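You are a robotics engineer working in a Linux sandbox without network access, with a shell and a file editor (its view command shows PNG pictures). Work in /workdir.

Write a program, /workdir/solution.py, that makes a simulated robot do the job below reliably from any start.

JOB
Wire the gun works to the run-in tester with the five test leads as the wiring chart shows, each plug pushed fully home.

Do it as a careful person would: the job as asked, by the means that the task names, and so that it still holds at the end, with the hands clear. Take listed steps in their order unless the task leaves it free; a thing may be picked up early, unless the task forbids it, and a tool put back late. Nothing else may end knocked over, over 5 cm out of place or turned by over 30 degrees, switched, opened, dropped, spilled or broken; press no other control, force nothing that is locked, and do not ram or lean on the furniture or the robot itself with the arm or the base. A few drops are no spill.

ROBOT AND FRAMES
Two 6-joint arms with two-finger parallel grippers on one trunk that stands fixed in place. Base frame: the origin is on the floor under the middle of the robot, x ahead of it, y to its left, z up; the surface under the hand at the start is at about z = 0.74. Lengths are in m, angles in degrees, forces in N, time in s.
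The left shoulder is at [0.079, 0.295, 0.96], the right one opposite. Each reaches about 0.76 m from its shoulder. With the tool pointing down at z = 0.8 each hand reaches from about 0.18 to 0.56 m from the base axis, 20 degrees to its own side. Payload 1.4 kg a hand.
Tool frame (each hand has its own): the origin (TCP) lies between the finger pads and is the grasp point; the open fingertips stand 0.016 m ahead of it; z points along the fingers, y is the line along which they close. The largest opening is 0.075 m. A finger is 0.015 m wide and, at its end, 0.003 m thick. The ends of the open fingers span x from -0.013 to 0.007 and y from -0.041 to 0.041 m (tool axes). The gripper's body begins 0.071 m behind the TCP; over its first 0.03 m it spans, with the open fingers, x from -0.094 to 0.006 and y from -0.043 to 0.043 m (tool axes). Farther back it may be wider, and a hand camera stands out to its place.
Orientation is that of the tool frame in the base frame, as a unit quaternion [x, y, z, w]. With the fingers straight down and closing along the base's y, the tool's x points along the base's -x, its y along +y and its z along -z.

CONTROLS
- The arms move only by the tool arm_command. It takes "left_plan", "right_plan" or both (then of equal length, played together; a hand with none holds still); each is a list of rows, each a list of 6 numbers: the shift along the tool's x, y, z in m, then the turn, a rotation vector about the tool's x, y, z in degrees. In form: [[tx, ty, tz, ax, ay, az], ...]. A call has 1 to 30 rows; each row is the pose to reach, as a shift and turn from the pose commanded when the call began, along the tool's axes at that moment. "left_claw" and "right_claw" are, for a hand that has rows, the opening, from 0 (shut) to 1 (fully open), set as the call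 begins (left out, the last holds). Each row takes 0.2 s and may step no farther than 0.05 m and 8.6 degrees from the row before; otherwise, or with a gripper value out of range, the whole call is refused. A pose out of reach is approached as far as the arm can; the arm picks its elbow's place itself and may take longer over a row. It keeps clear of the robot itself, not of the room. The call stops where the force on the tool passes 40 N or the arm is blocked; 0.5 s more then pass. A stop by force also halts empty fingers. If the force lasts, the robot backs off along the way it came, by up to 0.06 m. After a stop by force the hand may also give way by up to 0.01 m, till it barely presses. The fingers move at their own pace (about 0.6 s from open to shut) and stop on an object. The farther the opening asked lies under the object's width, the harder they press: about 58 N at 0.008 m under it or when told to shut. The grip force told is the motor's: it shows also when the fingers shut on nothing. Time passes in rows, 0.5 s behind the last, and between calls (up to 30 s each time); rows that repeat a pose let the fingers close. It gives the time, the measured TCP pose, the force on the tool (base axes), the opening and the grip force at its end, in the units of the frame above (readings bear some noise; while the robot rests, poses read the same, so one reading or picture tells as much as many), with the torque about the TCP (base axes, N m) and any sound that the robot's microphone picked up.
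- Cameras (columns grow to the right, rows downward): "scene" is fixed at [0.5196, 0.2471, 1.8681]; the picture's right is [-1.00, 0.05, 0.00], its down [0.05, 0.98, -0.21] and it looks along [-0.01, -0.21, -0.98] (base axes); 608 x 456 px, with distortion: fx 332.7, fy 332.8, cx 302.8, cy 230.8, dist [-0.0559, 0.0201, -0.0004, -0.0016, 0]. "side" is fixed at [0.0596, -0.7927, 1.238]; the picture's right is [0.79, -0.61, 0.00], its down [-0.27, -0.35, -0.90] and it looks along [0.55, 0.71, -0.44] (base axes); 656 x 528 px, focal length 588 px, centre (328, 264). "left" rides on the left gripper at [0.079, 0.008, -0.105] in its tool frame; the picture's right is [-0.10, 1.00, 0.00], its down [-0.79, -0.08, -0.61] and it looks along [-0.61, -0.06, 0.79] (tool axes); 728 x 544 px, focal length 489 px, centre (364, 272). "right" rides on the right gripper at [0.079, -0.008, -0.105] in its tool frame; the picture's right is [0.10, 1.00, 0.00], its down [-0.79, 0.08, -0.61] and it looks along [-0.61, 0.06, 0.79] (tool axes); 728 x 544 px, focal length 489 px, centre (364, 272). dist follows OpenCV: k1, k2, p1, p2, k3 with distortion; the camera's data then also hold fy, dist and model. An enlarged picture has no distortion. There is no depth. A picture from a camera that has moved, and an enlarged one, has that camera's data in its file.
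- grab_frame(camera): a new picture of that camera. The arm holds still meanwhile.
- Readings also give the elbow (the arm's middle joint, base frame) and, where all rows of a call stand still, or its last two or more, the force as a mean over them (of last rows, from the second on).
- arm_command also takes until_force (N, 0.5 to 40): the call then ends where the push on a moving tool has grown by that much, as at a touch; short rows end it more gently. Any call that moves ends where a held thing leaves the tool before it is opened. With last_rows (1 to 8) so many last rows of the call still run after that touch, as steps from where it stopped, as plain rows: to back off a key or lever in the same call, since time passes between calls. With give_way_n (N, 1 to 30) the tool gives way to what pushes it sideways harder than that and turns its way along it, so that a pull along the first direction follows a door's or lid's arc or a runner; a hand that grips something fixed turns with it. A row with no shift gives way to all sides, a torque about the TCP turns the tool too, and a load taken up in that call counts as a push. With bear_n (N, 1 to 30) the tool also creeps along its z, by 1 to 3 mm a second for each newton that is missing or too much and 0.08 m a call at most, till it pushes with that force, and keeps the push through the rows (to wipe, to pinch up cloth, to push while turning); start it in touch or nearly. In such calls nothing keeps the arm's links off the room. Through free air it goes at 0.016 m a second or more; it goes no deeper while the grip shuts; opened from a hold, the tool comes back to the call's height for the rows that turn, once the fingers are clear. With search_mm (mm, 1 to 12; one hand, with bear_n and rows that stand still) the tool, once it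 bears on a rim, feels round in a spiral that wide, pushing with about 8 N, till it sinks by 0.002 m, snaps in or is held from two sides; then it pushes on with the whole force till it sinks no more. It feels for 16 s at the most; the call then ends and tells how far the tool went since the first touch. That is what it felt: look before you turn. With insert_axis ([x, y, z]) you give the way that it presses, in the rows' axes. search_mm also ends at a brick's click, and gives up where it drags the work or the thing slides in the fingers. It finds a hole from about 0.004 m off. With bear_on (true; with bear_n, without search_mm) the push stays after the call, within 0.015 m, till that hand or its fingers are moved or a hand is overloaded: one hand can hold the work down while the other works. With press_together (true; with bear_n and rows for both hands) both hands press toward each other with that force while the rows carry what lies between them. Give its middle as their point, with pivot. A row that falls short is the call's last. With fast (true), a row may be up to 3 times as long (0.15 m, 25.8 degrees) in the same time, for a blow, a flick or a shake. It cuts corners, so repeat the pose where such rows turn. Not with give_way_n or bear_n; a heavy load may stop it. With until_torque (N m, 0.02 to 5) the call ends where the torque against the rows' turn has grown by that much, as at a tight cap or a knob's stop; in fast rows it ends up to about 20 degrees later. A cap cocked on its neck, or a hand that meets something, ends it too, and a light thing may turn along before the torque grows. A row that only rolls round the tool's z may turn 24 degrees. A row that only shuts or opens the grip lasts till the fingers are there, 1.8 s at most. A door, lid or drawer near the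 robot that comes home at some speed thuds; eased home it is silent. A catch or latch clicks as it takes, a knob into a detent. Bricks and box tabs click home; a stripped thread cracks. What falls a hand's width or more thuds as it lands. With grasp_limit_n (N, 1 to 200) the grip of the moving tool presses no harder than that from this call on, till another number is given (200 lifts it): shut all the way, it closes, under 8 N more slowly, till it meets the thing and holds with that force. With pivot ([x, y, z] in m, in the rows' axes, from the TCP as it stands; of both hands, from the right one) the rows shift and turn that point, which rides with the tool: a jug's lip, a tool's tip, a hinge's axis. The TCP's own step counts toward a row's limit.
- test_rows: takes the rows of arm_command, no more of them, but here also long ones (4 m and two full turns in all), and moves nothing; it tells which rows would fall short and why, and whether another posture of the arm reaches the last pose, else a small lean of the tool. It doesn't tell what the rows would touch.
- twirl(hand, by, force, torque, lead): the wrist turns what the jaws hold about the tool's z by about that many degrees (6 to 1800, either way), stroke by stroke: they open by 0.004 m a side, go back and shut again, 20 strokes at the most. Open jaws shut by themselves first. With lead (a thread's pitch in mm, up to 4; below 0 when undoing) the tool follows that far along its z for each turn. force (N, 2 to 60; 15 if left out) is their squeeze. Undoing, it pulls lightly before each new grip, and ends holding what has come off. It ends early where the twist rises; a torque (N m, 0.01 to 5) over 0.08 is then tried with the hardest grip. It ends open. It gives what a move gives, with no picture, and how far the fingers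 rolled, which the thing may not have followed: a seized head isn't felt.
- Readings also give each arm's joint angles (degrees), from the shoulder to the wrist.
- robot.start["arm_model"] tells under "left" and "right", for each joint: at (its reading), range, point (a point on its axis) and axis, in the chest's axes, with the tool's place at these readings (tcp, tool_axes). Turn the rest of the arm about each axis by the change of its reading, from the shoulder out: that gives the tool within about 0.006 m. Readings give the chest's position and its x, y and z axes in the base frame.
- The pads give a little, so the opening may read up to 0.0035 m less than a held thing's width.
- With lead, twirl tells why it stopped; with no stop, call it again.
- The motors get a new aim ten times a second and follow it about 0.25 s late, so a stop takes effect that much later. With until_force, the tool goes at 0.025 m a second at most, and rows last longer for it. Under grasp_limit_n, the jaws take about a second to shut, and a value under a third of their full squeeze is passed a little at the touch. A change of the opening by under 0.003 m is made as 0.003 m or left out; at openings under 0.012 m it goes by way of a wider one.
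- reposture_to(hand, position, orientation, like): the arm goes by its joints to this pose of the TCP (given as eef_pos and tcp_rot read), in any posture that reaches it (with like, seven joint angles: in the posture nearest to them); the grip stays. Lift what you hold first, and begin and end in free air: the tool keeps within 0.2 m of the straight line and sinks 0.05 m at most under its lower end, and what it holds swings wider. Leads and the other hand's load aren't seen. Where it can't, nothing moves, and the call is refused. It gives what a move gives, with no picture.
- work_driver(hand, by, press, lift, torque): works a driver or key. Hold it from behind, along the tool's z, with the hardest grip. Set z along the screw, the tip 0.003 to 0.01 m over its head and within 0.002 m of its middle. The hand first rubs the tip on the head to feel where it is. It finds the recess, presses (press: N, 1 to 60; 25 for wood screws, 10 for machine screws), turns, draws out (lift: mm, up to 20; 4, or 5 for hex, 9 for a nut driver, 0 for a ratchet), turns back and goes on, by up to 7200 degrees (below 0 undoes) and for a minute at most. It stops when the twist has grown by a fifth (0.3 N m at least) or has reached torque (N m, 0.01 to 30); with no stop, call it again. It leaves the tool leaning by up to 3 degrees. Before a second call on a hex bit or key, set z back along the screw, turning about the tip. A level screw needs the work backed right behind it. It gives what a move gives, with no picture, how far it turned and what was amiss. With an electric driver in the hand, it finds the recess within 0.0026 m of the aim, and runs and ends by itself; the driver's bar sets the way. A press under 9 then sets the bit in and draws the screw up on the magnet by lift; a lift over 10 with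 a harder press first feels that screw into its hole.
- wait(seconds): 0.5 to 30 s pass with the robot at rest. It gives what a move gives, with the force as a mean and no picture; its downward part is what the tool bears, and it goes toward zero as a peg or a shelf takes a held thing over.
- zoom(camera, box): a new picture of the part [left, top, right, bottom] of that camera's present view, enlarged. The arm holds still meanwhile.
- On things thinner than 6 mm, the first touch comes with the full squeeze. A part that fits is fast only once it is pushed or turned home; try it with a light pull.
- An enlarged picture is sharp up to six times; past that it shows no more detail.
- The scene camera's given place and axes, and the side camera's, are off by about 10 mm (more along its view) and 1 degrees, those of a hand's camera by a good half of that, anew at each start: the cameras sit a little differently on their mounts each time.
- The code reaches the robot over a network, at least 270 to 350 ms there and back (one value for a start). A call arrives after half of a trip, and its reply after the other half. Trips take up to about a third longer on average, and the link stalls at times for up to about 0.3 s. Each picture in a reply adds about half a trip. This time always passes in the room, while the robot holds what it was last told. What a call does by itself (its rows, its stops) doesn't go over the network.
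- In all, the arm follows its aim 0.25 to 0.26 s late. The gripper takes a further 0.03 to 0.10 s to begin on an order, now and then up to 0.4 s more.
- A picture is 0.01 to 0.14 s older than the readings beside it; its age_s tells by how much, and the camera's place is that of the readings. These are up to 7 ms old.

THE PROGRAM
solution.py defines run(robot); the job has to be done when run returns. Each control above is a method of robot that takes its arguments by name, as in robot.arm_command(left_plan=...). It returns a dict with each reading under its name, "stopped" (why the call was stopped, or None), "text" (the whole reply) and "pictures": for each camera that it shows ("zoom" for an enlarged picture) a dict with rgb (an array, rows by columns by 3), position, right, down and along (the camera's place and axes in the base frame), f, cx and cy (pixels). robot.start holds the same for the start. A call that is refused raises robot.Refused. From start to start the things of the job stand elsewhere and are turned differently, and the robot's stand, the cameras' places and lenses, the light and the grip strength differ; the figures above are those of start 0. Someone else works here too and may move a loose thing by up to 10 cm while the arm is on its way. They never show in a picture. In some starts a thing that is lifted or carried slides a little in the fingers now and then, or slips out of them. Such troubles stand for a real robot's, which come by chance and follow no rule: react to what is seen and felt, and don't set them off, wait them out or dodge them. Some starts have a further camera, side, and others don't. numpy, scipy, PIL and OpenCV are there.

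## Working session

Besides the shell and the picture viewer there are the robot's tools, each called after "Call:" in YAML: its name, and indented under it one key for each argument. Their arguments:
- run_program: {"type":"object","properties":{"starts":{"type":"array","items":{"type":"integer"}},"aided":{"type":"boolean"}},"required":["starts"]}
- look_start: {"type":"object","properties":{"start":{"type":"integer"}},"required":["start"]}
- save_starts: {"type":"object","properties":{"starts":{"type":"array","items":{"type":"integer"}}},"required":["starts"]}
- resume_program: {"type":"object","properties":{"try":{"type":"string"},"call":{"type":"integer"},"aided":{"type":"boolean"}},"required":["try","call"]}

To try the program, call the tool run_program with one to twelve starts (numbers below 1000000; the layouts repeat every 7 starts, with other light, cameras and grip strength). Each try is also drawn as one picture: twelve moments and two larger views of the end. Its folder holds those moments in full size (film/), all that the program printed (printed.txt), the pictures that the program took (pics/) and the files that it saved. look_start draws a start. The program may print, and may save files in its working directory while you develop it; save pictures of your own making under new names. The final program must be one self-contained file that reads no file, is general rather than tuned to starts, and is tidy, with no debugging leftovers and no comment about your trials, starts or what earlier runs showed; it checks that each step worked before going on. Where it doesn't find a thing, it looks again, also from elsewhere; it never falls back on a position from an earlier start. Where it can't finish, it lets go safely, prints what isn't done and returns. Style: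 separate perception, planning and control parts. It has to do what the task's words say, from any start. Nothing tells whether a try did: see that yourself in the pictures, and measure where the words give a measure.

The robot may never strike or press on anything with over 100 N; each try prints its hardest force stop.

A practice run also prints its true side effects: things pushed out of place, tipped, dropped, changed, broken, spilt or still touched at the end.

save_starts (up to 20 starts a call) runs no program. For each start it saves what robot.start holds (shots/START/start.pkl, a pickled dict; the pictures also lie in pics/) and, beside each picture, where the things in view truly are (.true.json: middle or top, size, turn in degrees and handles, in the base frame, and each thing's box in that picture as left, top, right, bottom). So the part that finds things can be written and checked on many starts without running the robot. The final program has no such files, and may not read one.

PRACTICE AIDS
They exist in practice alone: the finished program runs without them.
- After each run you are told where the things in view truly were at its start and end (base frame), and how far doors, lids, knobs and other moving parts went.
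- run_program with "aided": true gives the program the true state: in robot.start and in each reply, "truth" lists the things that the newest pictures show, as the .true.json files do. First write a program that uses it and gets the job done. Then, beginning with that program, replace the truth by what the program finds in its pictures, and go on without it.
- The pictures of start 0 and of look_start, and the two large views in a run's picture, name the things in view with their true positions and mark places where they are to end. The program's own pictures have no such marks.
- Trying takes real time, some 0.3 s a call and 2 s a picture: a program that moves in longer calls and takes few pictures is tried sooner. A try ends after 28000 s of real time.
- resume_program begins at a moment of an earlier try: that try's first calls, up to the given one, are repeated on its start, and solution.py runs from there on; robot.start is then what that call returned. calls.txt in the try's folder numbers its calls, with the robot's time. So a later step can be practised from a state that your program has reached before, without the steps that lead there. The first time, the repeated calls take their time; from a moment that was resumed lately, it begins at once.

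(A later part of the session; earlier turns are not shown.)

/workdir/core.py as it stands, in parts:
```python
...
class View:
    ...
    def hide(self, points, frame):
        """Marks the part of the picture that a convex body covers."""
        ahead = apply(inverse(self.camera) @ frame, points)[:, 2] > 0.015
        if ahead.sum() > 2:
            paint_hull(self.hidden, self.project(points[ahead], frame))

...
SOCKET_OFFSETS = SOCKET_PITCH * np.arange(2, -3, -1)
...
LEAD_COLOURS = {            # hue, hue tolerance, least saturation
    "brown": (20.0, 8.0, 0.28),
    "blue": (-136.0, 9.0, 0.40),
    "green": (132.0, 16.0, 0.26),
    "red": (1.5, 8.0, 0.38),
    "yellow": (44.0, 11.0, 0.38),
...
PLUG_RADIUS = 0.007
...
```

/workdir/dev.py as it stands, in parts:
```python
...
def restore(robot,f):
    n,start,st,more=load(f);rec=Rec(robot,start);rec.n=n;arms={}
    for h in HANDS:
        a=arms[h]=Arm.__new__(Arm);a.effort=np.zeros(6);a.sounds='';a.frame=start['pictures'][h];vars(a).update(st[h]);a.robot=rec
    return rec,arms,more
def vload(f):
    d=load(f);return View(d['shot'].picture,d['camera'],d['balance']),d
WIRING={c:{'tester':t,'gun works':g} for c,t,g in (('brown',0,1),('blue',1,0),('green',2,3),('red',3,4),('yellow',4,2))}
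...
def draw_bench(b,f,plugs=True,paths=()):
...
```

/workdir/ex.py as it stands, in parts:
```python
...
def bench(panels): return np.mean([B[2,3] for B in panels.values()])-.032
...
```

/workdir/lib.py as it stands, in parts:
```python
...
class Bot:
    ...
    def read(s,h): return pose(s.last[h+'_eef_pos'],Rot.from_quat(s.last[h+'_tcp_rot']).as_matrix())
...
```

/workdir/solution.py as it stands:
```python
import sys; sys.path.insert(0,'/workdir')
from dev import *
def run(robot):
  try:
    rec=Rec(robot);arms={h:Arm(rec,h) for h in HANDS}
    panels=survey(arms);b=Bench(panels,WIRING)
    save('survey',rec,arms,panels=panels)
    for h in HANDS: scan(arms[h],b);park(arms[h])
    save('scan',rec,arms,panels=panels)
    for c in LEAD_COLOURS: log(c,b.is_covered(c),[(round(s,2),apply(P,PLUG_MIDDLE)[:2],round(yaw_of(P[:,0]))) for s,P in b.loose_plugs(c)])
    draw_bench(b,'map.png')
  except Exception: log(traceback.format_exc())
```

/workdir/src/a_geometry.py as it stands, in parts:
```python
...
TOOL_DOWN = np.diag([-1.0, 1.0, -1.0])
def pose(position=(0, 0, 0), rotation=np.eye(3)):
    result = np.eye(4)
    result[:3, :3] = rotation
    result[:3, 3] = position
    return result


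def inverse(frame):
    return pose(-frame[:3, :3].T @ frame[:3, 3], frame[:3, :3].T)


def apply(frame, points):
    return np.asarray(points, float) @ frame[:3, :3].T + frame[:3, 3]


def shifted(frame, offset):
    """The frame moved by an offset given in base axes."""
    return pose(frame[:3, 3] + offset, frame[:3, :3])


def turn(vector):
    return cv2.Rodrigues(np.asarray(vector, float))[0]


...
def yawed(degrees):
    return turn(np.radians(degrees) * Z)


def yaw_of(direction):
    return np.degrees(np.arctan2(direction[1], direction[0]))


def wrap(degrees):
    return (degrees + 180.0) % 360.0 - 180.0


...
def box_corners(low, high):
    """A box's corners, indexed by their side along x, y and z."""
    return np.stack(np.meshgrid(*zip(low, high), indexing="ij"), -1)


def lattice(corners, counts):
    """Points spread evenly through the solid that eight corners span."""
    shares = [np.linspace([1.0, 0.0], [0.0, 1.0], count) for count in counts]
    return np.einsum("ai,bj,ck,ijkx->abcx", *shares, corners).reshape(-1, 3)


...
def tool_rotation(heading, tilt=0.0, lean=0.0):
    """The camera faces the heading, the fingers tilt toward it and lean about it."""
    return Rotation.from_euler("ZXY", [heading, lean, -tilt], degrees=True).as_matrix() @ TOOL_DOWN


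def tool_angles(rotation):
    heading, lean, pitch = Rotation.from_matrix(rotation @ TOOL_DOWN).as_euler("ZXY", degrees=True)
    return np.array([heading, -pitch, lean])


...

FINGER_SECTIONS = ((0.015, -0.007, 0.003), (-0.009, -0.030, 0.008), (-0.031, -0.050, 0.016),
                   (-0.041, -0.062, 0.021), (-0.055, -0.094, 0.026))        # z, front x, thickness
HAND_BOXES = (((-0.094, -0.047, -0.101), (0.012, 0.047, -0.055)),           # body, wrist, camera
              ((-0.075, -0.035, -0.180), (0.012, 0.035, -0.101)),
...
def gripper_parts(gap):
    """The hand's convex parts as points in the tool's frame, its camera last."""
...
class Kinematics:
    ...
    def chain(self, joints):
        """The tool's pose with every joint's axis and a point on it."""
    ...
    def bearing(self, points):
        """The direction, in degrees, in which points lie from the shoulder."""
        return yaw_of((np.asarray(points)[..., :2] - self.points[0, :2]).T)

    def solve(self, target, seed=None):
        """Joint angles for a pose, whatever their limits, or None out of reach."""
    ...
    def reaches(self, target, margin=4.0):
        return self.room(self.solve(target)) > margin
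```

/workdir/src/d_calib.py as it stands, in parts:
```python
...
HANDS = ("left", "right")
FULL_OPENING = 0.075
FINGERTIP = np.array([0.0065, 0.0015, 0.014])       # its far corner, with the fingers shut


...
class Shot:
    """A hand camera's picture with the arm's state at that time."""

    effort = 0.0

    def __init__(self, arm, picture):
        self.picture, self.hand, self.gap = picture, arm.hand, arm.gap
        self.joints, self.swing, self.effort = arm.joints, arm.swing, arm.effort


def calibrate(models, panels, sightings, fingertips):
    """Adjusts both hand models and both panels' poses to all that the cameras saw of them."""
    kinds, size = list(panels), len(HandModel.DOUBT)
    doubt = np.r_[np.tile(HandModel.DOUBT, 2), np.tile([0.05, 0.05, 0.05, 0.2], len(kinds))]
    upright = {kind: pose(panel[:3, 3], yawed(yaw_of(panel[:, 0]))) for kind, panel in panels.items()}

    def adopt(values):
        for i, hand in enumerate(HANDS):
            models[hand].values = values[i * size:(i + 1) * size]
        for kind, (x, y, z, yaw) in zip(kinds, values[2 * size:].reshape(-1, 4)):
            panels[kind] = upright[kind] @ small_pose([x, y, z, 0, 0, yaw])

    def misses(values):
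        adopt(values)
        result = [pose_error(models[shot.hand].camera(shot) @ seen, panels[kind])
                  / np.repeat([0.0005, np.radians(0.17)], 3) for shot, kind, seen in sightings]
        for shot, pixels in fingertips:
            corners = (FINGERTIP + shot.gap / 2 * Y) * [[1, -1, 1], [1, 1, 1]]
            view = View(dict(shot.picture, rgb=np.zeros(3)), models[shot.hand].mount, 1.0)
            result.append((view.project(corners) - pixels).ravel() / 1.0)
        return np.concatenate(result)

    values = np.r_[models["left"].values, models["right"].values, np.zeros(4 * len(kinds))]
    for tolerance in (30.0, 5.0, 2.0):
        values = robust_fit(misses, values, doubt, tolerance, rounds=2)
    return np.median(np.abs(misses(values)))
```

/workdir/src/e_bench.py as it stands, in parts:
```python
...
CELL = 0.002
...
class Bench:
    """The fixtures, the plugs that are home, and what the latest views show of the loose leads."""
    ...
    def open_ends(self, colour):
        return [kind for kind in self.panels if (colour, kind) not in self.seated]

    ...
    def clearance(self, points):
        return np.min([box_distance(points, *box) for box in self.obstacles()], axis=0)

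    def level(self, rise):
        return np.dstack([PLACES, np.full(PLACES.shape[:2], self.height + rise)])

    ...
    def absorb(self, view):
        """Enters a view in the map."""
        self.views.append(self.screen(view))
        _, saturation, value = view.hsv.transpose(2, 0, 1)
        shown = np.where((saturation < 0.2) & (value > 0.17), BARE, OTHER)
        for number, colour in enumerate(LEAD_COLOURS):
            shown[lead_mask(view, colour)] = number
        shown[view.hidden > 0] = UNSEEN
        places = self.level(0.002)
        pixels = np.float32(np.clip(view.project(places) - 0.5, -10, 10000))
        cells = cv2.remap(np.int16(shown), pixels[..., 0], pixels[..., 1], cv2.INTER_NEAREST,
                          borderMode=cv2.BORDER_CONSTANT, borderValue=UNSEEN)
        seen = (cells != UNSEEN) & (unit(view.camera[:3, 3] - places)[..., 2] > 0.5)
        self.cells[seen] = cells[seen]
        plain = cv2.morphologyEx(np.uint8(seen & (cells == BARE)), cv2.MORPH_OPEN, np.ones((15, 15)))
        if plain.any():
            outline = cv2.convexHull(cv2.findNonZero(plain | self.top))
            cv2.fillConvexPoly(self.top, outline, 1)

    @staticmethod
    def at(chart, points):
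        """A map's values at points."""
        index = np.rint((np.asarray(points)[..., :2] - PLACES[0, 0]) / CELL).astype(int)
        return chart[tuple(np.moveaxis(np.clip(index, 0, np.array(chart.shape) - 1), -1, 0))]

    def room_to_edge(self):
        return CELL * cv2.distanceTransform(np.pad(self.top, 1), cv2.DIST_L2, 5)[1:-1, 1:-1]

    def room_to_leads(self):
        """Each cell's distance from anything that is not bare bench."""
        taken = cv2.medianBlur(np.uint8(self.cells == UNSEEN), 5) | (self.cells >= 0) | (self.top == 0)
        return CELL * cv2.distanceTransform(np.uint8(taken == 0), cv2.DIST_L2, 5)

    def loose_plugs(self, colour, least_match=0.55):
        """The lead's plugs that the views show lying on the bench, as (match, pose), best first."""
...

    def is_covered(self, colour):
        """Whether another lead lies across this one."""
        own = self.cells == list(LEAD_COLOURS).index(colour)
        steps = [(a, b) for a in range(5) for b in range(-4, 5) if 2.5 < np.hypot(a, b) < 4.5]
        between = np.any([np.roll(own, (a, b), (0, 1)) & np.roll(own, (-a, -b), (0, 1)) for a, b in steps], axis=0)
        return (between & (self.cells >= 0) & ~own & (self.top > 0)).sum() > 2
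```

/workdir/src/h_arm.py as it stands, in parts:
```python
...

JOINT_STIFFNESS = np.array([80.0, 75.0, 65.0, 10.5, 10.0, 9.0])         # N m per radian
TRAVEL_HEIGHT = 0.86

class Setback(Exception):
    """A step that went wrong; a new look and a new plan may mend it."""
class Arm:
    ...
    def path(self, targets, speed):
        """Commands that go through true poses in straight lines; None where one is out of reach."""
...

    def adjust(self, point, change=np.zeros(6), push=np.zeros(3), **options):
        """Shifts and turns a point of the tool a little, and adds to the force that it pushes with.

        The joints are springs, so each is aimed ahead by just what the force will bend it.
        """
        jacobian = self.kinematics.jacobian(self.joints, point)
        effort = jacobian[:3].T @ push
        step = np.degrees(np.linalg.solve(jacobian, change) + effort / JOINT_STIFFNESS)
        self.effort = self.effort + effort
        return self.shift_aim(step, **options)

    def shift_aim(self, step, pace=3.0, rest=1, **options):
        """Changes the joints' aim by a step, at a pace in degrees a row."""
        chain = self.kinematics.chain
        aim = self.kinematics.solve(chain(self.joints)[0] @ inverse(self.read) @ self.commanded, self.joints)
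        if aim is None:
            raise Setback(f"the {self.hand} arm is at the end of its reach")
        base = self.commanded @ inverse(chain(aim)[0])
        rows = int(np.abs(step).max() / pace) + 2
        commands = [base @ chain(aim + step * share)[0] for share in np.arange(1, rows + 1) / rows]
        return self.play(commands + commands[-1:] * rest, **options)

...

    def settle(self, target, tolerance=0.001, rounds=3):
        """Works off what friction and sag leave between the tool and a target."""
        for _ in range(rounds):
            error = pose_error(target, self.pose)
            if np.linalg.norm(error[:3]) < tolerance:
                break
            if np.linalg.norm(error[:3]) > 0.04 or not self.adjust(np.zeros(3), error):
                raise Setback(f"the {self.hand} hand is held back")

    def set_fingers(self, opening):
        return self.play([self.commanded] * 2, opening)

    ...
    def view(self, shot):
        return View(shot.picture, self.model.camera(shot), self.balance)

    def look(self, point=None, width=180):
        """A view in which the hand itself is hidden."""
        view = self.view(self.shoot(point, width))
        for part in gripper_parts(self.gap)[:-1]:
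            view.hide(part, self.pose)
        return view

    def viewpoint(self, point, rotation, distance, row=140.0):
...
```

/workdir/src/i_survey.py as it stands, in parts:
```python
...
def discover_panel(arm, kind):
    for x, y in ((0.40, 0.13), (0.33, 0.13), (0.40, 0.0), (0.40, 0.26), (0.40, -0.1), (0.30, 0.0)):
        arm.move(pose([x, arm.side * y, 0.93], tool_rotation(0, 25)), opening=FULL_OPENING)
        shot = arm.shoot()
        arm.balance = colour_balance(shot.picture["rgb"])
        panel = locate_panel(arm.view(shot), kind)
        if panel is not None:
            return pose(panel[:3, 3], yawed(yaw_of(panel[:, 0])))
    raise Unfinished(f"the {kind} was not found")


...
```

View /workdir/tmp/a.png

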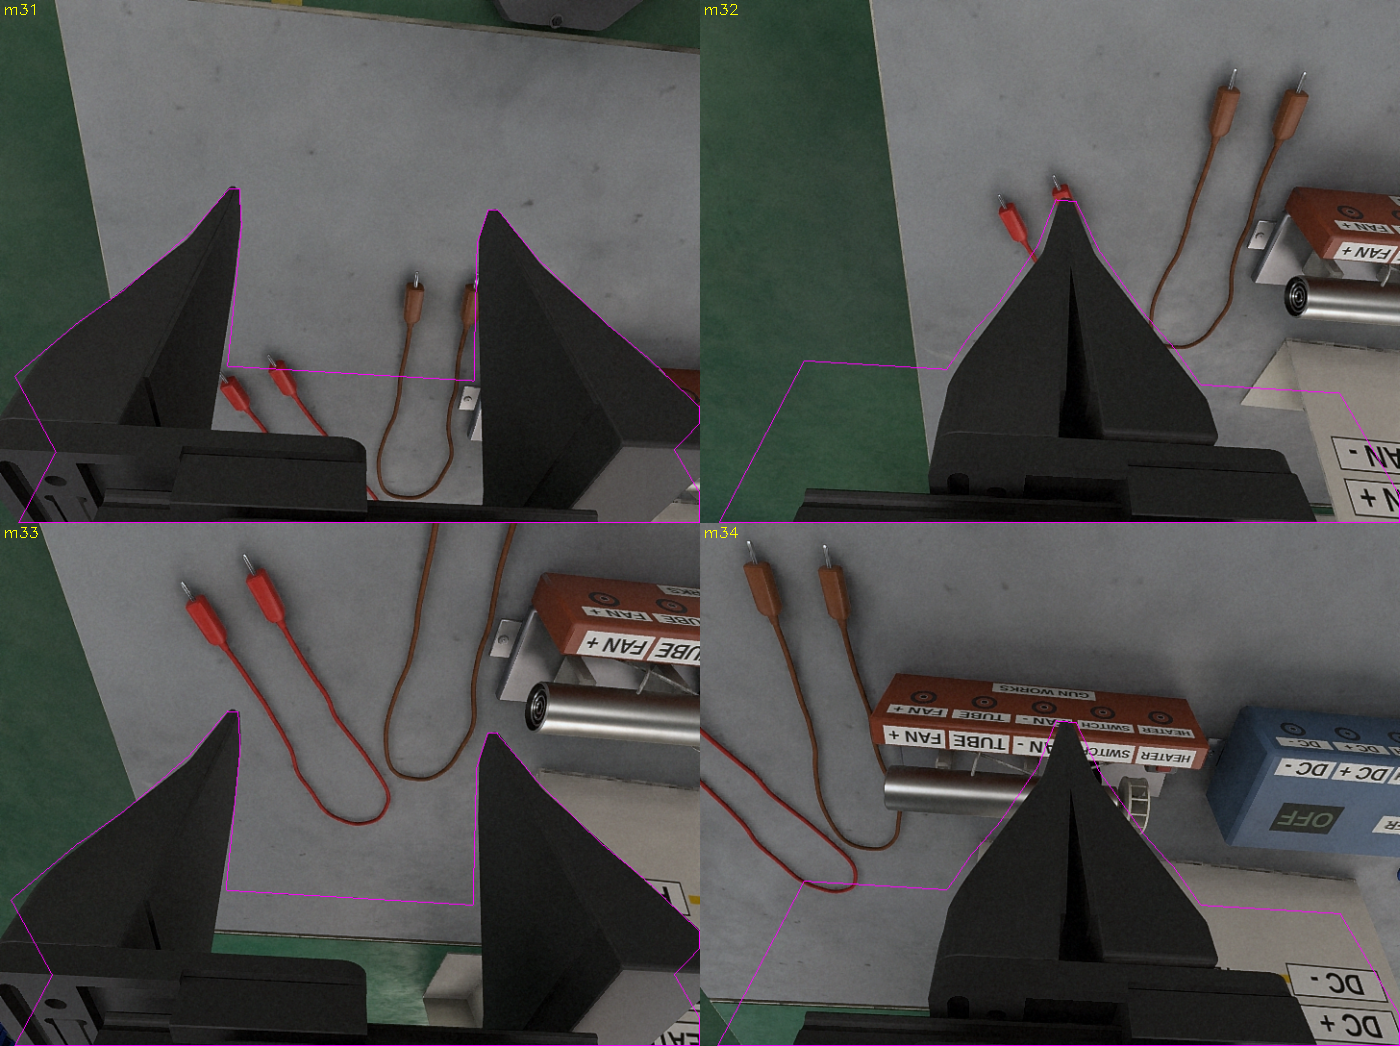

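```bash
cd /workdir && ls runs/013_start0 | head -30 | tr '\n' ' '; cat runs/013_start0/solution.py 2>/dev/null; cut -c1-230 runs/013_start0/log.txt | head -60; echo; cat runs/015_start0/solution.py 2>/dev/null; cut -c1-330 runs/015_start0/log.txt | head -30
```

```text
calls.txt film film.png log.txt near.state p000.jpg p000.pkl p001.jpg p001.pkl p002.jpg p002.pkl p003.jpg p003.pkl p004.jpg p004.pkl p005.jpg p005.pkl p006.jpg p006.pkl p007.jpg p007.pkl p008.jpg p008.pkl p009.jpg p009.pkl p010.jpg p010.pkl p011.jpg p011.pkl p012.jpg import sys; sys.path.insert(0,'/workdir')
from ins import *
def run(robot):
    rec,arms,m=restore(robot,'/workdir/runs/008_start0/standoff.state');panels=m['panels'];L,R=arms['left'],arms['right'];H=m['H']@pose([.003,-.001,-.002])
    B,H=measure(L,'tester',panels['tester'],H,3);S=B@pose(SOCKET_OFFSETS[3]*Y)
    tip=lambda:L.pose@H@pose(TIP)
    def show(): log('      tip',(pose_error(tip(),S)*MM).round(2),'W',wrench(L,tip()[:3,3]).round(2))
    ray=unit(S[:3,3]-(L.pose@L.model.mount)[:3,3]);ray/=ray@S[:3,0];log(ray)
    for i in range(5):
        e=pose_error(shifted(S,-.005*ray),tip())
        if np.abs(e[1:3]).max()<.0003:break
        step(L,tip()[:3,3],e);show()
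    B,H=measure(L,'tester',B,H,3);S=B@pose(SOCKET_OFFSETS[3]*Y);zoom_at(R,S[:3,3]+[-.02,0,0],150)
    save('near',rec,arms,panels=panels,H=H,B=B)
    for i in range(9):
        d=(tip()[:3,3]-S[:3,3])@S[:3,0]
        e=pose_error(shifted(S,min(d+.0015,0)*ray+max(d+.0015,0)*S[:3,0]),tip());e[3:]=0
        if d>0:e[1:3]*=.3
        step(L,tip()[:3,3],e);show()
    measure(L,'tester',B,H,3);zoom_at(R,S[:3,3]+[-.02,0,0],150)
    save('touch',rec,arms,panels=panels,H=H,B=B)
    for i in range(8):
        ok=step(L,tip()[:3,3],force=3*S[:3,0]);show()
        if i%2: measure(L,'tester',B,H,3);zoom_at(R,S[:3,3]+[-.02,0,0],150)
        if not ok or np.abs((tip()[:3,3]-S[:3,3])[1:]).max()>.012:break
    save('pushed',rec,arms,panels=panels,H=H,B=B)
  c100 picture 0
  c101 picture 1
   MEASURE panel 164 [ 0.1243 -0.0626  0.1928 -0.0112  0.3846  0.001 ] plug 0.92 [ 3.2185 -0.0718 -0.8839  0.6702 -2.9953  0.1246] tip [-2.47 -1.71 -2.44  0.7  -3.48  0.19]
[ 0.998  -0.006  -0.3112]
  c102 t=158.5 l n=3 [0.4177 0.0856 0.7851] [ 0.  29.5 -0.9] e=[-2.7  0.3 -3.5  0.6  0.3 -0.1] F=[-1.  1. -1.] gap=0.0129 g=58.1 
      tip [-5.27  0.73 -1.86  0.1   0.12  0.05] W [ 0.35  1.27  1.43 -0.25  0.25 -0.16]
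  c103 t=159.9 l n=3 [0.4185 0.0853 0.7873] [ 0.  29.4 -0.9] e=[-2.1  0.6 -4.6  0.7  0.6 -0.1] F=[-0.4  0.  -0.4] gap=0.0129 g=58.5 
      tip [-4.5   0.44  0.21  0.1   0.27  0.05] W [-2.68  2.96  1.91 -0.66 -0.48 -0.33]
  c104 t=161.4 l n=3 [0.4189 0.0846 0.7899] [-0.  29.9 -1.4] e=[-1.3 -0.  -3.1  0.4  0.3 -0.1] F=[ 0.2  0.5 -0.6] gap=0.0129 g=58.0 
      tip [-3.96 -0.51  3.21 -0.34 -0.24 -0.02] W [-1.43  1.73  1.38 -0.35 -0.2  -0.18]
  c105 t=162.9 l n=3 [0.4175 0.0853 0.7891] [ 0.1 29.6 -1. ] e=[-1.8  0.2 -2.4  0.4  0.3 -0.1] F=[-0.2  0.2 -0.8] gap=0.0129 g=57.6 
      tip [-5.43  0.34  2.28 -0.01  0.01  0.06] W [-0.57  1.2   0.87 -0.25 -0.07 -0.14]
  c106 t=164.3 l n=3 [0.4178 0.0857 0.789 ] [ 0.1 29.6 -1. ] e=[-1.9  0.9 -1.8  0.4  0.3  0. ] F=[-0.2 -0.3 -0.5] gap=0.0129 g=58.0 
      tip [-5.13  0.74  2.19 -0.01  0.01  0.06] W [ 0.21  0.34  0.38 -0.09  0.05 -0.06]
  c107 picture 2
  c108 picture 3
   MEASURE panel 171 [ 0.0951 -0.0177  0.0472  0.0327 -0.2374  0.024 ] plug 0.92 [ 0.2644 -0.1679 -0.2865  0.0934 -0.5388 -0.0116] tip [-4.98  0.6   2.    0.05 -0.29  0.02]
  c109 picture 4
STATE near at call 109
  c110 t=167.6 l n=3 [0.4185 0.0848 0.7895] [ 0.  29.7 -1.1] e=[-2.7  0.6 -0.3  0.2  0.2 -0. ] F=[-2.9  1.8 -0.3] gap=0.0129 g=57.4 
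      tip [-4.27 -0.33  2.55 -0.05 -0.4  -0.  ] W [ 2.63 -0.95 -0.48  0.2   0.53  0.06]
  c111 t=169.0 l n=3 [0.4199 0.0847 0.7885] [-0.  29.7 -1.1] e=[-2.6  0.4  0.4  0.2  0.2 -0. ] F=[-0.7  0.6  1.3] gap=0.0129 g=57.4 
      tip [-2.83 -0.45  1.53 -0.06 -0.39 -0.04] W [ 2.41 -0.7  -0.91  0.13  0.39  0.02]
  c112 t=170.4 l n=3 [0.42   0.0857 0.7873] [ 0.1 29.6 -1.1] e=[-4.   0.9  0.3  0.3  0.3  0.1] F=[-1.4  0.3  0.1] gap=0.0129 g=58.5 
      tip [-2.81  0.66  0.26  0.02 -0.27  0.1 ] W [ 4.08 -1.46 -1.25  0.3   0.73  0.06]
  c113 t=171.9 l n=3 [0.4226 0.0846 0.7869] [-0.  29.7 -1.2] e=[-2.8  0.4 -0.2  0.2  0.2 -0. ] F=[-1.8  1.3  0. ] gap=0.0129 g=58.0 
      tip [-0.09 -0.56 -0.02 -0.06 -0.38 -0.04] W [ 2.74 -0.92 -0.61  0.2   0.53  0.05]
  c114 t=173.4 l n=3 [0.4251 0.0839 0.7875] [ 0.1 30.  -1.2] e=[-1.8 -0.8  0.5  0.2 -0.   0.1] F=[-1.9  0.5 -0.9] gap=0.0129 g=57.5 
      tip [ 2.46 -1.2   0.79 -0.09 -0.62  0.07] W [ 1.78  0.5  -0.61 -0.12  0.28 -0.14]
  c115 t=174.9 l n=3 [0.4262 0.0846 0.7874] [ 0.2 29.9 -1.2] e=[-2.2 -0.5  0.7  0.2 -0.   0.2] F=[-1.9  0.1  1. ] gap=0.0129 g=58.4 
      tip [ 3.51 -0.43  0.66 -0.12 -0.62  0.19] W [ 2.77 -0.18 -0.78  0.04  0.51 -0.09]
  c116 t=176.3 l n=3 [0.4277 0.0853 0.7866] [ 0.1 29.9 -1.2] e=[-2.2  0.1  0.1  0.2 -0.   0.1] F=[-1.7  0.3  0.8] gap=0.0129 g=58.4 
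      tip [ 4.98  0.25 -0.16 -0.1  -0.61  0.08] W [ 3.25 -1.01 -0.44  0.23  0.72  0.04]
  c117 t=177.8 l n=3 [0.4279 0.0853 0.7865] [ 0.1 29.7 -1.1] e=[-3.4  0.1 -0.1  0.3  0.2  0.1] F=[-1.4  0.9  0.7] gap=0.0129 g=58.2 
      tip [ 5.19  0.24 -0.44  0.01 -0.35  0.1 ] W [ 3.12 -0.44 -0.77  0.09  0.56 -0.05]
  c118 t=179.3 l n=3 [0.4282 0.0852 0.7867] [ 0.1 29.6 -0.8] e=[-4.7  0.1 -0.1  0.6  0.4  0.1] F=[-3.   1.2  0.9] gap=0.0129 g=58.3 
      tip [ 5.38  0.22 -0.4   0.26 -0.24  0.04] W [ 3.83 -0.18 -1.1   0.    0.65 -0.11]
  c119 picture 5
  c120 picture 6
   MEASURE panel 163 [ 0.0441  0.2202 -0.2707 -0.0104 -0.0289 -0.0342] plug 0.91 [ 0.0707  0.0392 -0.0303 -0.2209  0.1648 -0.0295] tip [ 5.44  0.02 -0.2   0.05 -0.05  0.05]
  c121 picture 7
STATE touch at call 121
  c122 t=182.4 l n=3 [0.4304 0.0857 0.7877] [ 0.2 29.6 -1.1] e=[-23.3   4.  -11.9   1.6   4.9  -1.1] F=[-2.9  0.1  0. ] gap=0.0129 g=57.7 
      tip [ 7.65  0.72  0.6  -0.03 -0.24  0.21] W [ 4.25  0.16 -1.44 -0.11 -0.04 -0.12]
  c123 t=183.8 l n=3 [0.433  0.0861 0.7876] [ 0.3 30.  -1. ] e=[-40.9   7.  -26.3   3.    9.   -2.4] F=[-7.2  1.4 -1.4] gap=0.0129 g=58.0 
      tip [10.32  1.16  0.92  0.09 -0.69  0.24] W [ 5.91  0.57 -0.76 -0.21 -0.17 -0.14]
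  c124 picture 8
  c125 picture 9
   MEASURE panel 162 [ 1.6618  1.2093  1.0497  0.0281 -0.3532  0.2409] plug 0.92 [-0.02   -0.0623  0.2287 -0.2178  0.2307 -0.0518] tip [ 8.46 -0.18  0.03 -0.16 -0.11 -0.05]
  c126 picture 10
  c127 t=187.0 l n=3 [0.4348 0.0867 0.7882] [ 0.2 30.4 -1. ] e=[-58.4   9.5 -41.5   4.4  13.1  -3.9] F=[-8.5  0.3 -1.8] gap=0.0129 g=58.3 
      tip [12.19  1.78  1.75  0.11 -1.04  0.13] W [ 8.77 -0.08 -0.59 -0.07 -0.09 -0.01]
  c128 t=188.4 l n=3 [0.4378 0.0867 0.7884] [ 0.7 30.7 -1.1] e=[-73.6  10.5 -58.3   5.6  17.2  -4.9] F=[-10.    1.8  -2. ] gap=0.0129 g=57.9 
      tip [15.35  2.15  2.24 -0.02 -1.4   0.69] W [ 9.07  1.27 -0.09 -0.38 -0.64 -0.21]
  c129 picture 11
  c130 picture 12
   MEASURE panel 140 [ 3.2655  2.0776  2.264   0.0332 -0.6264  0.3993] plug 0.92 [ 0.0216  0.0795  0.067  -0.1265  0.2268 -0.0508] tip [11.8   0.01 -0.09 -0.19 -0.55  0.24]
  c131 picture 13
  c132 t=192.2 l n=3 [0.4345 0.0859 0.7866] [ 0.3 29.8 -1.1] e=[-94.6   9.2 -78.4   7.1  22.5  -7.1] F=[ 0.3 -0.6 -1.3] gap=0.0129 g=57.8  || 
      tip [11.74  1.02 -0.29 -0.03 -0.47  0.3 ] W [-0. -0. -0. -0.  0.  0.]

import sys; sys.path.insert(0,'/workdir')
from ins import *
def run(robot):
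    rec,arms,m=restore(robot,'/workdir/runs/013_start0/touch.state');panels=m['panels'];L,R=arms['left'],arms['right'];H=m['H'];B=m['B']
    S=B@pose(SOCKET_OFFSETS[3]*Y)
    tip=lambda:L.pose@H@pose(TIP)
    def show(): log('      tip',(pose_error(tip(),S)*MM).round(2),'dq',(cmd_joints(L)-L.joints).round(1),rec.last.get('left_mean force'),rec.last['left_torque'])
    def look(): measure(L,'tester',B,H,3);zoom_at(R,S[:3,3]+[-.02,0,0],150)
    step(L,tip()[:3,3],np.r_[0,0,0,0,np.radians(-2.2),0]);show()
    for f in (5,5):
        ok=step(L,tip()[:3,3],force=f*S[:3,0]);show()
    look()
    F=10
    for f in (5,5,5):
        F+=f
        axis=(L.commanded[:3,:3].T@S[:3,0]).tolist()
        c=ff_rows(L,tip()[:3,3],force=f*S[:3,0])
        ok=L.play(c+c[-1:]*3,bear_n=F,insert_axis=axis);show();look()
        if not ok:break
    L.play([L.commanded]*3);show();look()
  c122 t=182.4 l n=3 [0.428  0.0853 0.7857] [-0.2 31.  -1.3] e=[-4.7 -0.6  0.6  0.1  1.1 -0.3] F=[-2.   1.4  2.9] gap=0.0129 g=58.1 
      tip [ 5.55 -0.01 -0.17 -0.23 -1.7  -0.19] dq [-0.2  0.3  0.2 -1.5  0.5 -0.2] None [-0.01, -0.04, 0.03]
  c123 t=183.8 l n=3 [0.431  0.0864 0.7864] [ 0.  31.7 -1.3] e=[-34.8   6.3 -21.5   2.4   7.8  -2.2] F=[-5.8  0.9  1.2] gap=0.0129 g=58.5 
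      tip [ 8.69  1.3   1.07 -0.2  -2.37  0.06] dq [-0.7 -0.2 -1.4 -6.2  2.7 -0.1] None [0.01, 0.08, 0.03]
  c124 t=185.3 l n=3 [0.4368 0.0868 0.7871] [ 0.3 32.4 -1.5] e=[-60.2   9.8 -47.2   4.5  14.4  -4.4] F=[-6.9 -0.8 -0.4] gap=0.0129 g=58.0 
      tip [14.69  1.93  2.37 -0.4  -3.07  0.37] dq [ -1.1  -1.2  -2.3 -11.    5.1   0.1] None [-0.03, 0.22, 0.03]
  c125 picture 0
  c126 picture 1
   MEASURE panel 162 [ 2.7288  1.9966  1.8824  0.0214 -0.2523  0.4187] plug 0.93 [-0.1896  0.1027 -0.226  -0.1775  0.2092  0.1159] tip [11.46 -0.06  0.19 -0.62 -2.6   0.07]
  c127 picture 2
  c128 t=189.9 l n=11 [0.4442 0.0876 0.7878] [ 0.5 31.1 -0.4] e=[-81.2  11.3 -76.4   7.9  23.   -6.8] F=[-20.4   1.5   1.9] gap=0.0129 g=57.6 {'bear_n': 15, 'insert_axis': [-0.6511565181792914, -0.05513081223869759, 0.7569384270695577]} || heard: snap
      tip [21.74  3.05  1.93  0.72 -1.73  0.52] dq [ -1.4  -3.4   0.1 -20.2   7.5   0.6] [-22.19, 3.53, 0.31] [0.12, -0.04, 0.2]
  c129 picture 3
  c130 picture 4
   MEASURE panel 70 [ 0.4     1.4764  3.276  -0.0659 -1.0561 -1.5945] plug 0.9 [-0.0611 -0.032   0.2609 -0.2981  0.1666  0.0299] tip [22.43  2.09 -1.52  0.51 -0.51  2.14]
  c131 picture 5
  c132 t=195.3 l n=11 [0.4398 0.0857 0.7862] [ 0.1 28.3  0.1] e=[-111.4    7.6 -111.4   10.8   32.9  -10.3] F=[-1.1 -0.2 -1.8] gap=0.0129 g=58.3 {'bear_n': 20, 'insert_axis': [-0.5454184682146017, -0.0775661185121895, 0.8345670684788632]} || stopped in row 11 (left hand): the arm was blocked; the commanded pose is now the measur
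      tip [16.7   0.94 -1.85  1.17  1.01  0.06] dq [0. 0. 0. 0. 0. 0.] [-28.33, 3.4, 3.49] [0.16, -0.29, 0.02]
  c133 picture 6
  c134 picture 7
   MEASURE panel 155 [0.2637 1.2193 0.0603 0.0454 0.0119 0.0861] plug 0.94 [ 0.1977  0.4176  1.0662 -0.1237 -1.6399  0.1674] tip [16.59  0.07 -0.36  1.01 -0.65  0.13]
  c135 picture 8
  c136 t=198.6 l n=3 [0.4402 0.0856 0.7864] [ 0.2 28.4  0.1] e=[ 0.4 -0.1  0.2 -0.  -0.1  0.1] F=[-0.7 -2.  -0.3] gap=0.0129 g=57.8 
      tip [17.13  0.92 -1.58  1.15  0.9   0.18] dq [-0.   0.   0.   0.1 -0.1 -0.1] [-0.72, -1.05, -0.6] [0.02, -0.2, -0.05]
  c137 picture 9
  c138 picture 10
   MEASURE panel 155 [0.3612 1.3344 0.0357 0.0316 0.0366 0.0513] plug 0.93 [-0.0469  0.4568  0.8413 -0.2488 -1.6403  0.0261] tip [16.69 -0.04 -0.29  0.87 -0.79  0.14]
  c139 picture 11
```

```bash
cd /workdir && export OMP_NUM_THREADS=1 && python3 - <<'E'
s=open('src/a_geometry.py').read()
s=s.replace("""                   (-0.041, -0.062, 0.021), (-0.055, -0.094, 0.026))        # z, front x, thickness
HAND_BOXES = (((-0.094, -0.047, -0.101), (0.012, 0.047, -0.055)),           # body, wrist, camera""",
"""                   (-0.041, -0.062, 0.021), (-0.055, -0.094, 0.027), (-0.08, -0.094, 0.033))
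HAND_BOXES = (((-0.094, -0.047, -0.101), (0.012, 0.047, -0.062)),           # body, wrist, camera""")
s=s.replace("FINGER_SECTIONS = (","# A finger's sections: z, front x and thickness.\nFINGER_SECTIONS = (")
s=s.replace('''def wrap(degrees):''','''def level(frame):
    """The frame with only its turn about the vertical left."""
    return pose(frame[:3, 3], yawed(yaw_of(frame[:, 0])))


def wrap(degrees):''')
s=s.replace('''    return np.degrees(np.arctan2(direction[1], direction[0]))''','''    return np.degrees(np.arctan2(direction[1], direction[0]))''')
open('src/a_geometry.py','w').write(s)

s=open('src/d_calib.py').read()
s=s.replace("{kind: pose(panel[:3, 3], yawed(yaw_of(panel[:, 0]))) for kind","{kind: level(panel) for kind")
s=s.replace("    effort = 0.0\n\n    def __init__(self, arm, picture)","    def __init__(self, arm, picture)")
open('src/d_calib.py','w').write(s)
s=open('src/i_survey.py').read()
s=s.replace("return pose(panel[:3, 3], yawed(yaw_of(panel[:, 0])))","return level(panel)")
open('src/i_survey.py','w').write(s)

s=open('src/e_bench.py').read()
s=s.replace("def level(self, rise)","def places(self, rise)").replace("self.level(","self.places(")
s=s.replace("""        if plain.any():
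            outline = cv2.convexHull(cv2.findNonZero(plain | self.top))
            cv2.fillConvexPoly(self.top, outline, 1)
""","""        _, parts, stats, _ = cv2.connectedComponentsWithStats(plain)
        wide = (parts > 0) & (stats[parts, cv2.CC_STAT_AREA] * CELL ** 2 > 0.008)
        if wide.any():
            cv2.fillConvexPoly(self.top, cv2.convexHull(cv2.findNonZero(wide | self.top)), 1)
""")
i=s.index("    def is_covered")
s=s[:i]+'''    def crowding(self, colour, plug):
        """The share of the fingers' room beside a plug that other leads take up."""
        beside = lattice(box_corners((-0.03, -0.017, 0), (-0.004, 0.017, 0)), (14, 18, 1))
        cells = self.at(self.cells, apply(plug, beside))
        return np.mean((cells >= 0) & (cells != list(LEAD_COLOURS).index(colour)))
'''
open('src/e_bench.py','w').write(s)

s=open('src/h_arm.py').read()
i=s.index("    def adjust(");j=s.index("    def shift_aim")
s=s[:i]+'''    def steer(self, target, share=1.0):
        """Turns the joints by just what lies between the tool and a true pose nearby."""
        tool = self.kinematics.chain(self.joints)[0]
        joints = self.kinematics.solve(tool @ inverse(self.pose) @ target, self.joints)
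        if joints is None or not self.shift_aim(share * (joints - self.joints)):
            raise Setback(f"the {self.hand} hand is held back")

    def push(self, point, force, **options):
        """Adds to the force with which a point of the tool pushes.

        The joints are springs, so each is aimed ahead by just what the force will bend it.
        """
        effort = self.kinematics.jacobian(self.joints, point)[:3].T @ force
        self.effort = self.effort + effort
        return self.shift_aim(np.degrees(effort / JOINT_STIFFNESS), **options)

'''+s[j:]
i=s.index("    def settle(");j=s.index("    def set_fingers")
s=s[:i]+'''    def settle(self, target, tolerance=0.001, rounds=3):
        """Works off what friction and sag leave between the tool and a target."""
        for number in range(rounds):
            if np.linalg.norm(target[:3, 3] - self.pose[:3, 3]) < tolerance:
                break
            self.steer(target, 0.8 if number else 1.0)

'''+s[j:]
s=s.replace('''            view.hide(part, self.pose)
        return view''','''            view.hide(part, self.pose)
        view.hidden = cv2.dilate(view.hidden, np.ones((3, 3)), iterations=round(view.focal / 400))
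        return view''')
s=s.replace('JOINT_STIFFNESS = np.array([80.0, 75.0, 65.0, 10.5, 10.0, 9.0])         # N m per radian\n','')
open('src/h_arm.py','w').write(s)
s=open('src/d_calib.py').read()
s=s.replace("FULL_OPENING = 0.075\n","FULL_OPENING = 0.075\nJOINT_STIFFNESS = np.array([80.0, 75.0, 65.0, 10.5, 10.0, 9.0])         # N m per radian\n")
open('src/d_calib.py','w').write(s)
E
cat > src/g_plan.py <<'E'

# =============================================================================
# Planning
# A plug goes into its socket held from behind. One that lies the wrong way for
# that is first taken from its pin's end and dragged round.
# =============================================================================

GRASP_OPENING = 0.028
HOVER = 0.055
HARDEST_PUSH = 25.0
HAND_POINTS = np.concatenate(gripper_parts(GRASP_OPENING))
DRAG_RISE = 0.025
DRAG_RUN_IN = 0.14
TRAIL = 0.08                # the way over which a dragged lead swings in behind its plug
LEAD_REACH = 0.40           # how far from a seated end the other one may be taken
WRIST_SWING = 106.0         # how far the hand can face away from its arm's bearing
FORWARD_SWING = 96.0        # the same with the fingers tilted for plugging in


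class Grip:
    """A way to hold a lying plug; `tool` is the tool's pose in the plug's frame."""

    def __init__(self, reverse, tilt):
        self.reverse, self.tilt = reverse, tilt
        sine, cosine = np.sin(np.radians(tilt)), np.cos(np.radians(tilt))
        behind = 0.015 + (-0.008 if reverse else 0.022) * sine
        above = 0.015 * cosine + 0.006 * sine - PLUG_RADIUS + 0.002
        self.tool = pose([-behind, 0, above], tool_rotation(180 * reverse, tilt))


PLUGGING_GRIP = Grip(False, 33)
DRAGGING_GRIPS = [Grip(reverse, tilt) for tilt in (5, 15, 25, -10, 35) for reverse in (True, False)]


def can_take(bench, arm, plug, grip):
    """Whether the hand can come down on a plug without touching the fixtures."""
    tools = [shifted(level(plug) @ grip.tool, rise * Z) for rise in (0.0, HOVER / 2, HOVER)]
    return (all(arm.kinematics.reaches(tool) for tool in tools[::2])
            and bench.clearance(np.concatenate([apply(tool, HAND_POINTS) for tool in tools])).min() > 0.005)


def plugging_pose(arm, socket):
    """The plug's pose in a socket, rolled as suits the arm best, and the joints' room there."""
    def room(plug):
        joints = arm.kinematics.solve(plug @ PLUGGING_GRIP.tool)
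        if joints is None:
            return -90.0
        jacobian = arm.kinematics.jacobian(joints, inverse(PLUGGING_GRIP.tool)[:3, 3])
        aim = joints + np.degrees(jacobian[:3].T @ plug[:3, 0] * HARDEST_PUSH / JOINT_STIFFNESS)
        return min(arm.kinematics.room(joints), arm.kinematics.room(aim) + 5.0)

    rolls = sorted(range(-40, 41, 5), key=abs)
    plugs = [socket @ pose(rotation=turn(np.radians(roll) * X)) for roll in rolls]
    rooms = [room(plug) for plug in plugs]
    best = int(np.argmax(np.minimum(rooms, 15.0) - 0.1 * np.abs(rolls)))
    return plugs[best], rooms[best]


def next_end(bench, colour, plug):
    """The panel that this plug is for: the nearer one while both are open."""
    return min(bench.open_ends(colour),
               key=lambda kind: np.linalg.norm(bench.socket(colour, kind)[:3, 3] - plug[:3, 3]))


def able_arms(arms, socket):
    """The arms that can push a plug into a socket, the one with more room first."""
    rooms = {hand: plugging_pose(arm, socket)[1] for hand, arm in arms.items()}
    return [arms[hand] for hand in sorted(rooms, key=rooms.get, reverse=True) if rooms[hand] > 4.0]


def plan_plugging(bench, arms, colour, plugs):
    """An arm, a plug that it can take from behind as it lies, and the panel for it; or None."""
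    for plug in sorted(plugs, key=lambda plug: bench.crowding(colour, plug)):
        kind = next_end(bench, colour, plug)
        for arm in able_arms(arms, bench.socket(colour, kind)):
            if can_take(bench, arm, plug, PLUGGING_GRIP):
                return arm, plug, kind
    return None


def trailing(heading, way):
    """The heading that a plug has once it has been dragged along a straight way."""
    off = np.radians(wrap(heading - yaw_of(way.T)))
    left = 2 * np.arctan(np.tan(off / 2) * np.exp(-np.linalg.norm(way, axis=-1) / TRAIL))
    return heading + np.degrees(left - off)


def drag_poses(arm, grip, plug, corners):
    """The held plug's poses along a path, turned after its lead as far as the wrist allows."""
    place, heading = plug[:2, 3], yaw_of(plug[:, 0])
    facing = 180 * grip.reverse
    heading = facing + arm.kinematics.bearing(place) + wrap(heading - facing - arm.kinematics.bearing(place))
    poses = []
    for corner in corners:
        count = int(np.linalg.norm(corner - place) / 0.07) + 1
        way = (corner - place) / count
        for _ in range(count):
            place, heading = place + way, trailing(heading, way)
            easiest = facing + arm.kinematics.bearing(place)
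            held = np.clip(heading, easiest - WRIST_SWING, easiest + WRIST_SWING)
            poses.append(pose([*place, plug[2, 3] + DRAG_RISE], yawed(held)))
    return poses


def rate_drags(bench, colour, plug, taker):
    """Two-legged paths that leave a plug where that arm can take it from behind, best first."""
    x, y, angle = (values.ravel() for values in np.meshgrid(
        np.arange(0.27, 0.56, 0.02), np.arange(-0.56, 0.57, 0.02), np.radians(np.arange(0, 360, 15))))
    ends, ways = np.c_[x, y], np.c_[np.cos(angle), np.sin(angle)]
    turns = ends - DRAG_RUN_IN * ways
    headings = trailing(trailing(yaw_of(plug[:, 0]), turns - plug[:2, 3]), ends - turns)
    margin = FORWARD_SWING - np.abs(wrap(headings - taker.kinematics.bearing(ends)))
    axes = np.c_[np.cos(np.radians(headings)), np.sin(np.radians(headings))]
    to_leads, to_edge = bench.room_to_leads(), bench.room_to_edge()
    room = np.min([bench.at(to_leads, ends + along * axes) for along in (0.01, -0.015, -0.04)], axis=0)
    good = (margin > 20) & (bench.at(to_edge, ends) > 0.06) & (bench.at(to_edge, turns) > 0.02)
    good &= (room > 0.012) & (np.linalg.norm(ends - taker.kinematics.points[0, :2], axis=1) < 0.5)
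    for end in bench.seated:
        if end[0] == colour:
            anchor = apply(bench.socket(*end), -0.05 * X)[:2]
            good &= np.linalg.norm(np.stack([ends, turns]) - anchor, axis=-1).max(0) < LEAD_REACH
    cost = (np.linalg.norm(turns - plug[:2, 3], axis=1) - 0.005 * np.minimum(margin, 45)
            - 5.0 * np.minimum(room, 0.045) + 0.001 * np.abs(wrap(headings - np.degrees(angle))))
    return [(cost[i], turns[i], ends[i], headings[i]) for i in np.flatnonzero(good)[np.argsort(cost[good])]]


def plan_drag(bench, arms, colour, plugs):
    """An arm, a plug, a grip and the poses to drag it through, so that it can be plugged in; or None."""
    plans = []
    for plug in plugs:
        holds = [(arm, grip) for arm in arms.values()
                 for grip in [grip for grip in DRAGGING_GRIPS if can_take(bench, arm, plug, grip)][:2]]
        socket = bench.socket(colour, next_end(bench, colour, plug))
        for taker in able_arms(arms, socket) if holds else []:
            for cost, corner, end, heading in rate_drags(bench, colour, plug, taker)[:300]:
                plan = check_drag(bench, holds, plug, (corner, end), taker, heading)
                if plan is not None:
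                    plans.append((cost + 2.0 * bench.crowding(colour, plug), plan))
                    break
    return min(plans, key=lambda rated: rated[0])[1] if plans else None


def check_drag(bench, holds, plug, corners, taker, heading):
    """The drag along these corners as a plan, if one of the holds can make it and it serves."""
    if not all(can_take(bench, taker, pose([*corners[-1], plug[2, 3]], yawed(heading + off)), PLUGGING_GRIP)
               for off in (-15, 15)):
        return None
    for arm, grip in holds:
        poses = drag_poses(arm, grip, plug, corners)
        points = np.concatenate([apply(held @ grip.tool, HAND_POINTS) for held in poses])
        if (bench.clearance(points).min() > 0.012 and can_take(bench, arm, shifted(poses[-1], -DRAG_RISE * Z), grip)
                and all(arm.kinematics.reaches(held @ grip.tool) for held in poses)):
            return arm, plug, grip, poses
    return None


def choose_lead(bench, colours):
    """Of these leads, the one whose plugs lie nearest the way of all the others."""
    front = np.mean([panel[:3, 3] for panel in bench.panels.values()], axis=0) - 0.3 * X

    def rank(colour):
        plugs = [plug for _, plug in bench.loose_plugs(colour)]
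        missing = len(bench.open_ends(colour)) - len(plugs)
        return missing + sum(np.linalg.norm(plug[:3, 3] - front) + bench.crowding(colour, plug)
                             for plug in plugs) / max(len(plugs), 1)

    return min(colours, key=rank)
E
./build.sh
cat >> dev.py <<'E'
class FakeRobot:
    def __init__(s): s.start={};s.Refused=Exception
def offline(run,name='scan',pics=None):
    import glob
    rec,arms,m=restore(FakeRobot(),f'{run}/{name}.state');b=Bench(m['panels'],WIRING)
    for f in sorted(glob.glob(f'{run}/p*.pkl'))[-10:] if pics is None else [f'{run}/p{k:03d}.pkl' for k in pics]:
        v,d=vload(f)
        for part in gripper_parts(d['shot'].gap)[:-1]: v.hide(part,d['tool'])
        v.hidden=cv2.dilate(v.hidden,np.ones((3,3)));b.absorb(v)
    return arms,b
E
cat > tmp/pl.py <<'E'
import sys; sys.path.insert(0,'/workdir')
from dev import *
for k in map(int,sys.argv[1:]):
    t=time.time();arms,b=offline(f'runs/017_start{k}');order=[];left=list(LEAD_COLOURS)
    while left: order.append(choose_lead(b,left));left.remove(order[-1])
    print(k,order,round(time.time()-t,1))
    if k==0:
        for h,a in arms.items():
            for kind in b.panels:
                r=[plugging_pose(a,b.panels[kind]@pose(o*Y)) for o in SOCKET_OFFSETS]
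                print(h,kind,[(round(tool_angles(P[:3,:3]@TOOL_DOWN)[2]),round(float(x))) for P,x in r])
    paths=[]
    for c in order:
        t=time.time();plugs=[p for _,p in b.loose_plugs(c)];p=plan_drag(b,arms,c,plugs)
        if p is None: print('  ',c,None,time.time()-t);continue
        arm,plug,grip,poses=p;paths.append([plug[:3,3]]+[P[:3,3] for P in poses])
        print('  ',c,arm.hand,grip.reverse,grip.tilt,[round(b.crowding(c,p),2) for p in plugs],plug[:2,3],poses[-1][:2,3],[round(yaw_of(P[:,0])) for P in poses],round(time.time()-t,1))
    draw_bench(b,f'tmp/map{k}.png',True,paths)
E
python3 tmp/pl.py 0 1 2 3 4 5 6 | sed 's/np.float64//g'; python3 sheet.py 2 1000 tmp/map{0,1,2,4,5,6}.png
```

```text
0 ['blue', 'brown', 'red', 'yellow', 'green'] 4.4
left gun works [(0, 40), (0, 22), (-10, 20), (-20, 18), (-30, 15)]
left tester [(0, 48), (0, 52), (0, 57), (0, 63), (0, 59)]
right gun works [(0, 62), (0, 61), (0, 55), (0, 50), (0, 47)]
right tester [(25, 18), (15, 21), (5, 22), (0, 32), (0, 47)]
   blue left True 5 [(0.0), (0.0)] [0.3632 0.2718] [0.41 0.12] [-152, -107, -101] 0.5
   brown right True 5 [(0.0), (0.0)] [ 0.3663 -0.3   ] [ 0.41 -0.12] [146, 103, 101] 0.4
   red right True 5 [(0.0), (0.0)] [ 0.3762 -0.3843] [ 0.47 -0.52] [-162, -130, -100, -102] 0.5
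   yellow left True 5 [(0.0), (0.0)] [0.4533 0.4192] [0.47 0.56] [172, 139, 109, 106] 0.4
   green left True 15 [(0.08)] [0.4381 0.2922] [0.41 0.54] [146, 131, 101, 108] 0.2
1 ['blue', 'brown', 'green', 'red', 'yellow'] 4.1
   blue left True 25 [(0.0), (0.0)] [0.4097 0.191 ] [0.39 0.  ] [-162, -152, -122, -113, -116] 0.9
   brown right True 15 [(0.0), (0.0)] [ 0.4196 -0.3114] [ 0.53 -0.44] [-143, -126, -91, -91] 0.4
   green left True 5 [(0.0), (0.0)] [0.418  0.3603] [0.41 0.1 ] [-136, -121, -102, -99, -104] 0.4
   red right True 5 [(0.0), (0.0)] [ 0.3805 -0.4608] [ 0.53 -0.4 ] [124, 76, 62] 0.5
   yellow left True 5 [(0.0), (0.0)] [0.3475 0.5115] [0.39 0.3 ] [-143, -131, -125, -93, -69, -74] 0.4
2 ['brown', 'blue', 'yellow', 'green', 'red'] 3.8
   brown right True 5 [(0.0), (0.0)] [ 0.3562 -0.329 ] [ 0.41 -0.16] [132, 104, 91, 96] 0.5
   blue left True 5 [(0.0), (0.0)] [0.4134 0.3473] [0.49 0.52] [141, 111, 98, 101] 0.4
   yellow left True 5 [(0.0), (0.0)] [0.3678 0.442 ] [0.45 0.56] [140, 110, 105, 108] 0.4
   green left True 5 [(0.0), (0.2)] [0.508  0.2955] [0.49 0.52] [153, 140, 99, 101] 8.4
   red right True 5 [(0.0), (0.14)] [ 0.5158 -0.4337] [ 0.41 -0.14] [175, 154, 144, 140, 110, 94, 99] 10.0
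3 ['brown', 'blue', 'green', 'red', 'yellow'] 3.9
   brown right True 5 [(0.0), (0.0)] [ 0.394 -0.355] [ 0.45 -0.52] [-150, -119, -100, -103] 0.5
   blue left True 5 [(0.0), (0.0)] [0.4083 0.3695] [0.41 0.56] [142, 106, 111] 0.5
   green left True 5 [(0.0), (0.0)] [0.5012 0.3699] [0.41 0.56] [167, 161, 117, 111] 0.5
   red right True 5 [(0.0), (0.0)] [ 0.485  -0.4662] [ 0.45 -0.54] [-165, -171, -175, -136, -106] 0.5
   yellow left True 5 [(0.0), (0.0)] [0.4426 0.4842] [0.41 0.56] [172, 175, 176, 153, 122, 111] 0.5
4 ['blue', 'brown', 'green', 'red', 'yellow'] 3.9
   blue left True 5 [(0.0), (0.0)] [0.3848 0.3179] [0.41 0.54] [131, 117, 101, 108] 0.5
   brown right True 15 [(0.0), (0.0)] [ 0.3979 -0.2903] [ 0.41 -0.1 ] [168, 152, 120, 100, 104] 0.4
   green left True 5 [(0.0), (0.0)] [0.3893 0.3922] [0.41 0.56] [143, 106, 111] 0.4
   red right True 5 [(0.0), (0.0)] [ 0.4105 -0.4536] [ 0.41 -0.18] [158, 137, 126, 90, 93] 0.5
   yellow left True 5 [(0.0), (0.0)] [0.4701 0.5276] [0.41 0.16] [-170, -141, -128, -122, -88, -96] 0.4
5 ['blue', 'brown', 'green', 'red', 'yellow'] 3.6
   blue left True 15 [(0.0), (0.0)] [0.3812 0.2551] [0.43 0.46] [135, 122, 91, 97] 0.5
   brown right True 5 [(0.0), (0.0)] [ 0.4038 -0.301 ] [ 0.41 -0.12] [153, 146, 103, 101] 0.4
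   green left True 5 [(0.0), (0.0)] [0.4483 0.3499] [0.51 0.48] [156, 107, 96] 0.6
   red right True 5 [(0.0), (0.0)] [ 0.4363 -0.4353] [ 0.41 -0.16] [157, 139, 130, 93, 96] 0.5
   yellow left True 5 [(0.0), (0.0)] [0.3372 0.5014] [0.51 0.44] [-119, -87, -56, -57] 0.4
6 ['blue', 'red', 'green', 'brown', 'yellow'] 4.0
   blue left True 15 [(0.0), (0.0)] [0.3979 0.1758] [ 0.39 -0.02] [-162, -149, -121, -115, -118] 0.7
   red right True 5 [(0.0), (0.0)] [ 0.3528 -0.3444] [ 0.43 -0.5 ] [-149, -117, -99, -102] 0.5
   green left True 15 [(0.0), (0.0)] [0.4156 0.3234] [0.41 0.08] [-129, -120, -101, -101, -106] 0.5
   brown right True 5 [(0.12), (0.0)] [ 0.4615 -0.3572] [ 0.49 -0.54] [-170, -154, -108, -103] 0.3
   yellow left True 5 [(0.0), (0.0)] [0.38   0.4804] [0.35 0.2 ] [-146, -133, -127, -101, -87, -93] 0.4
```

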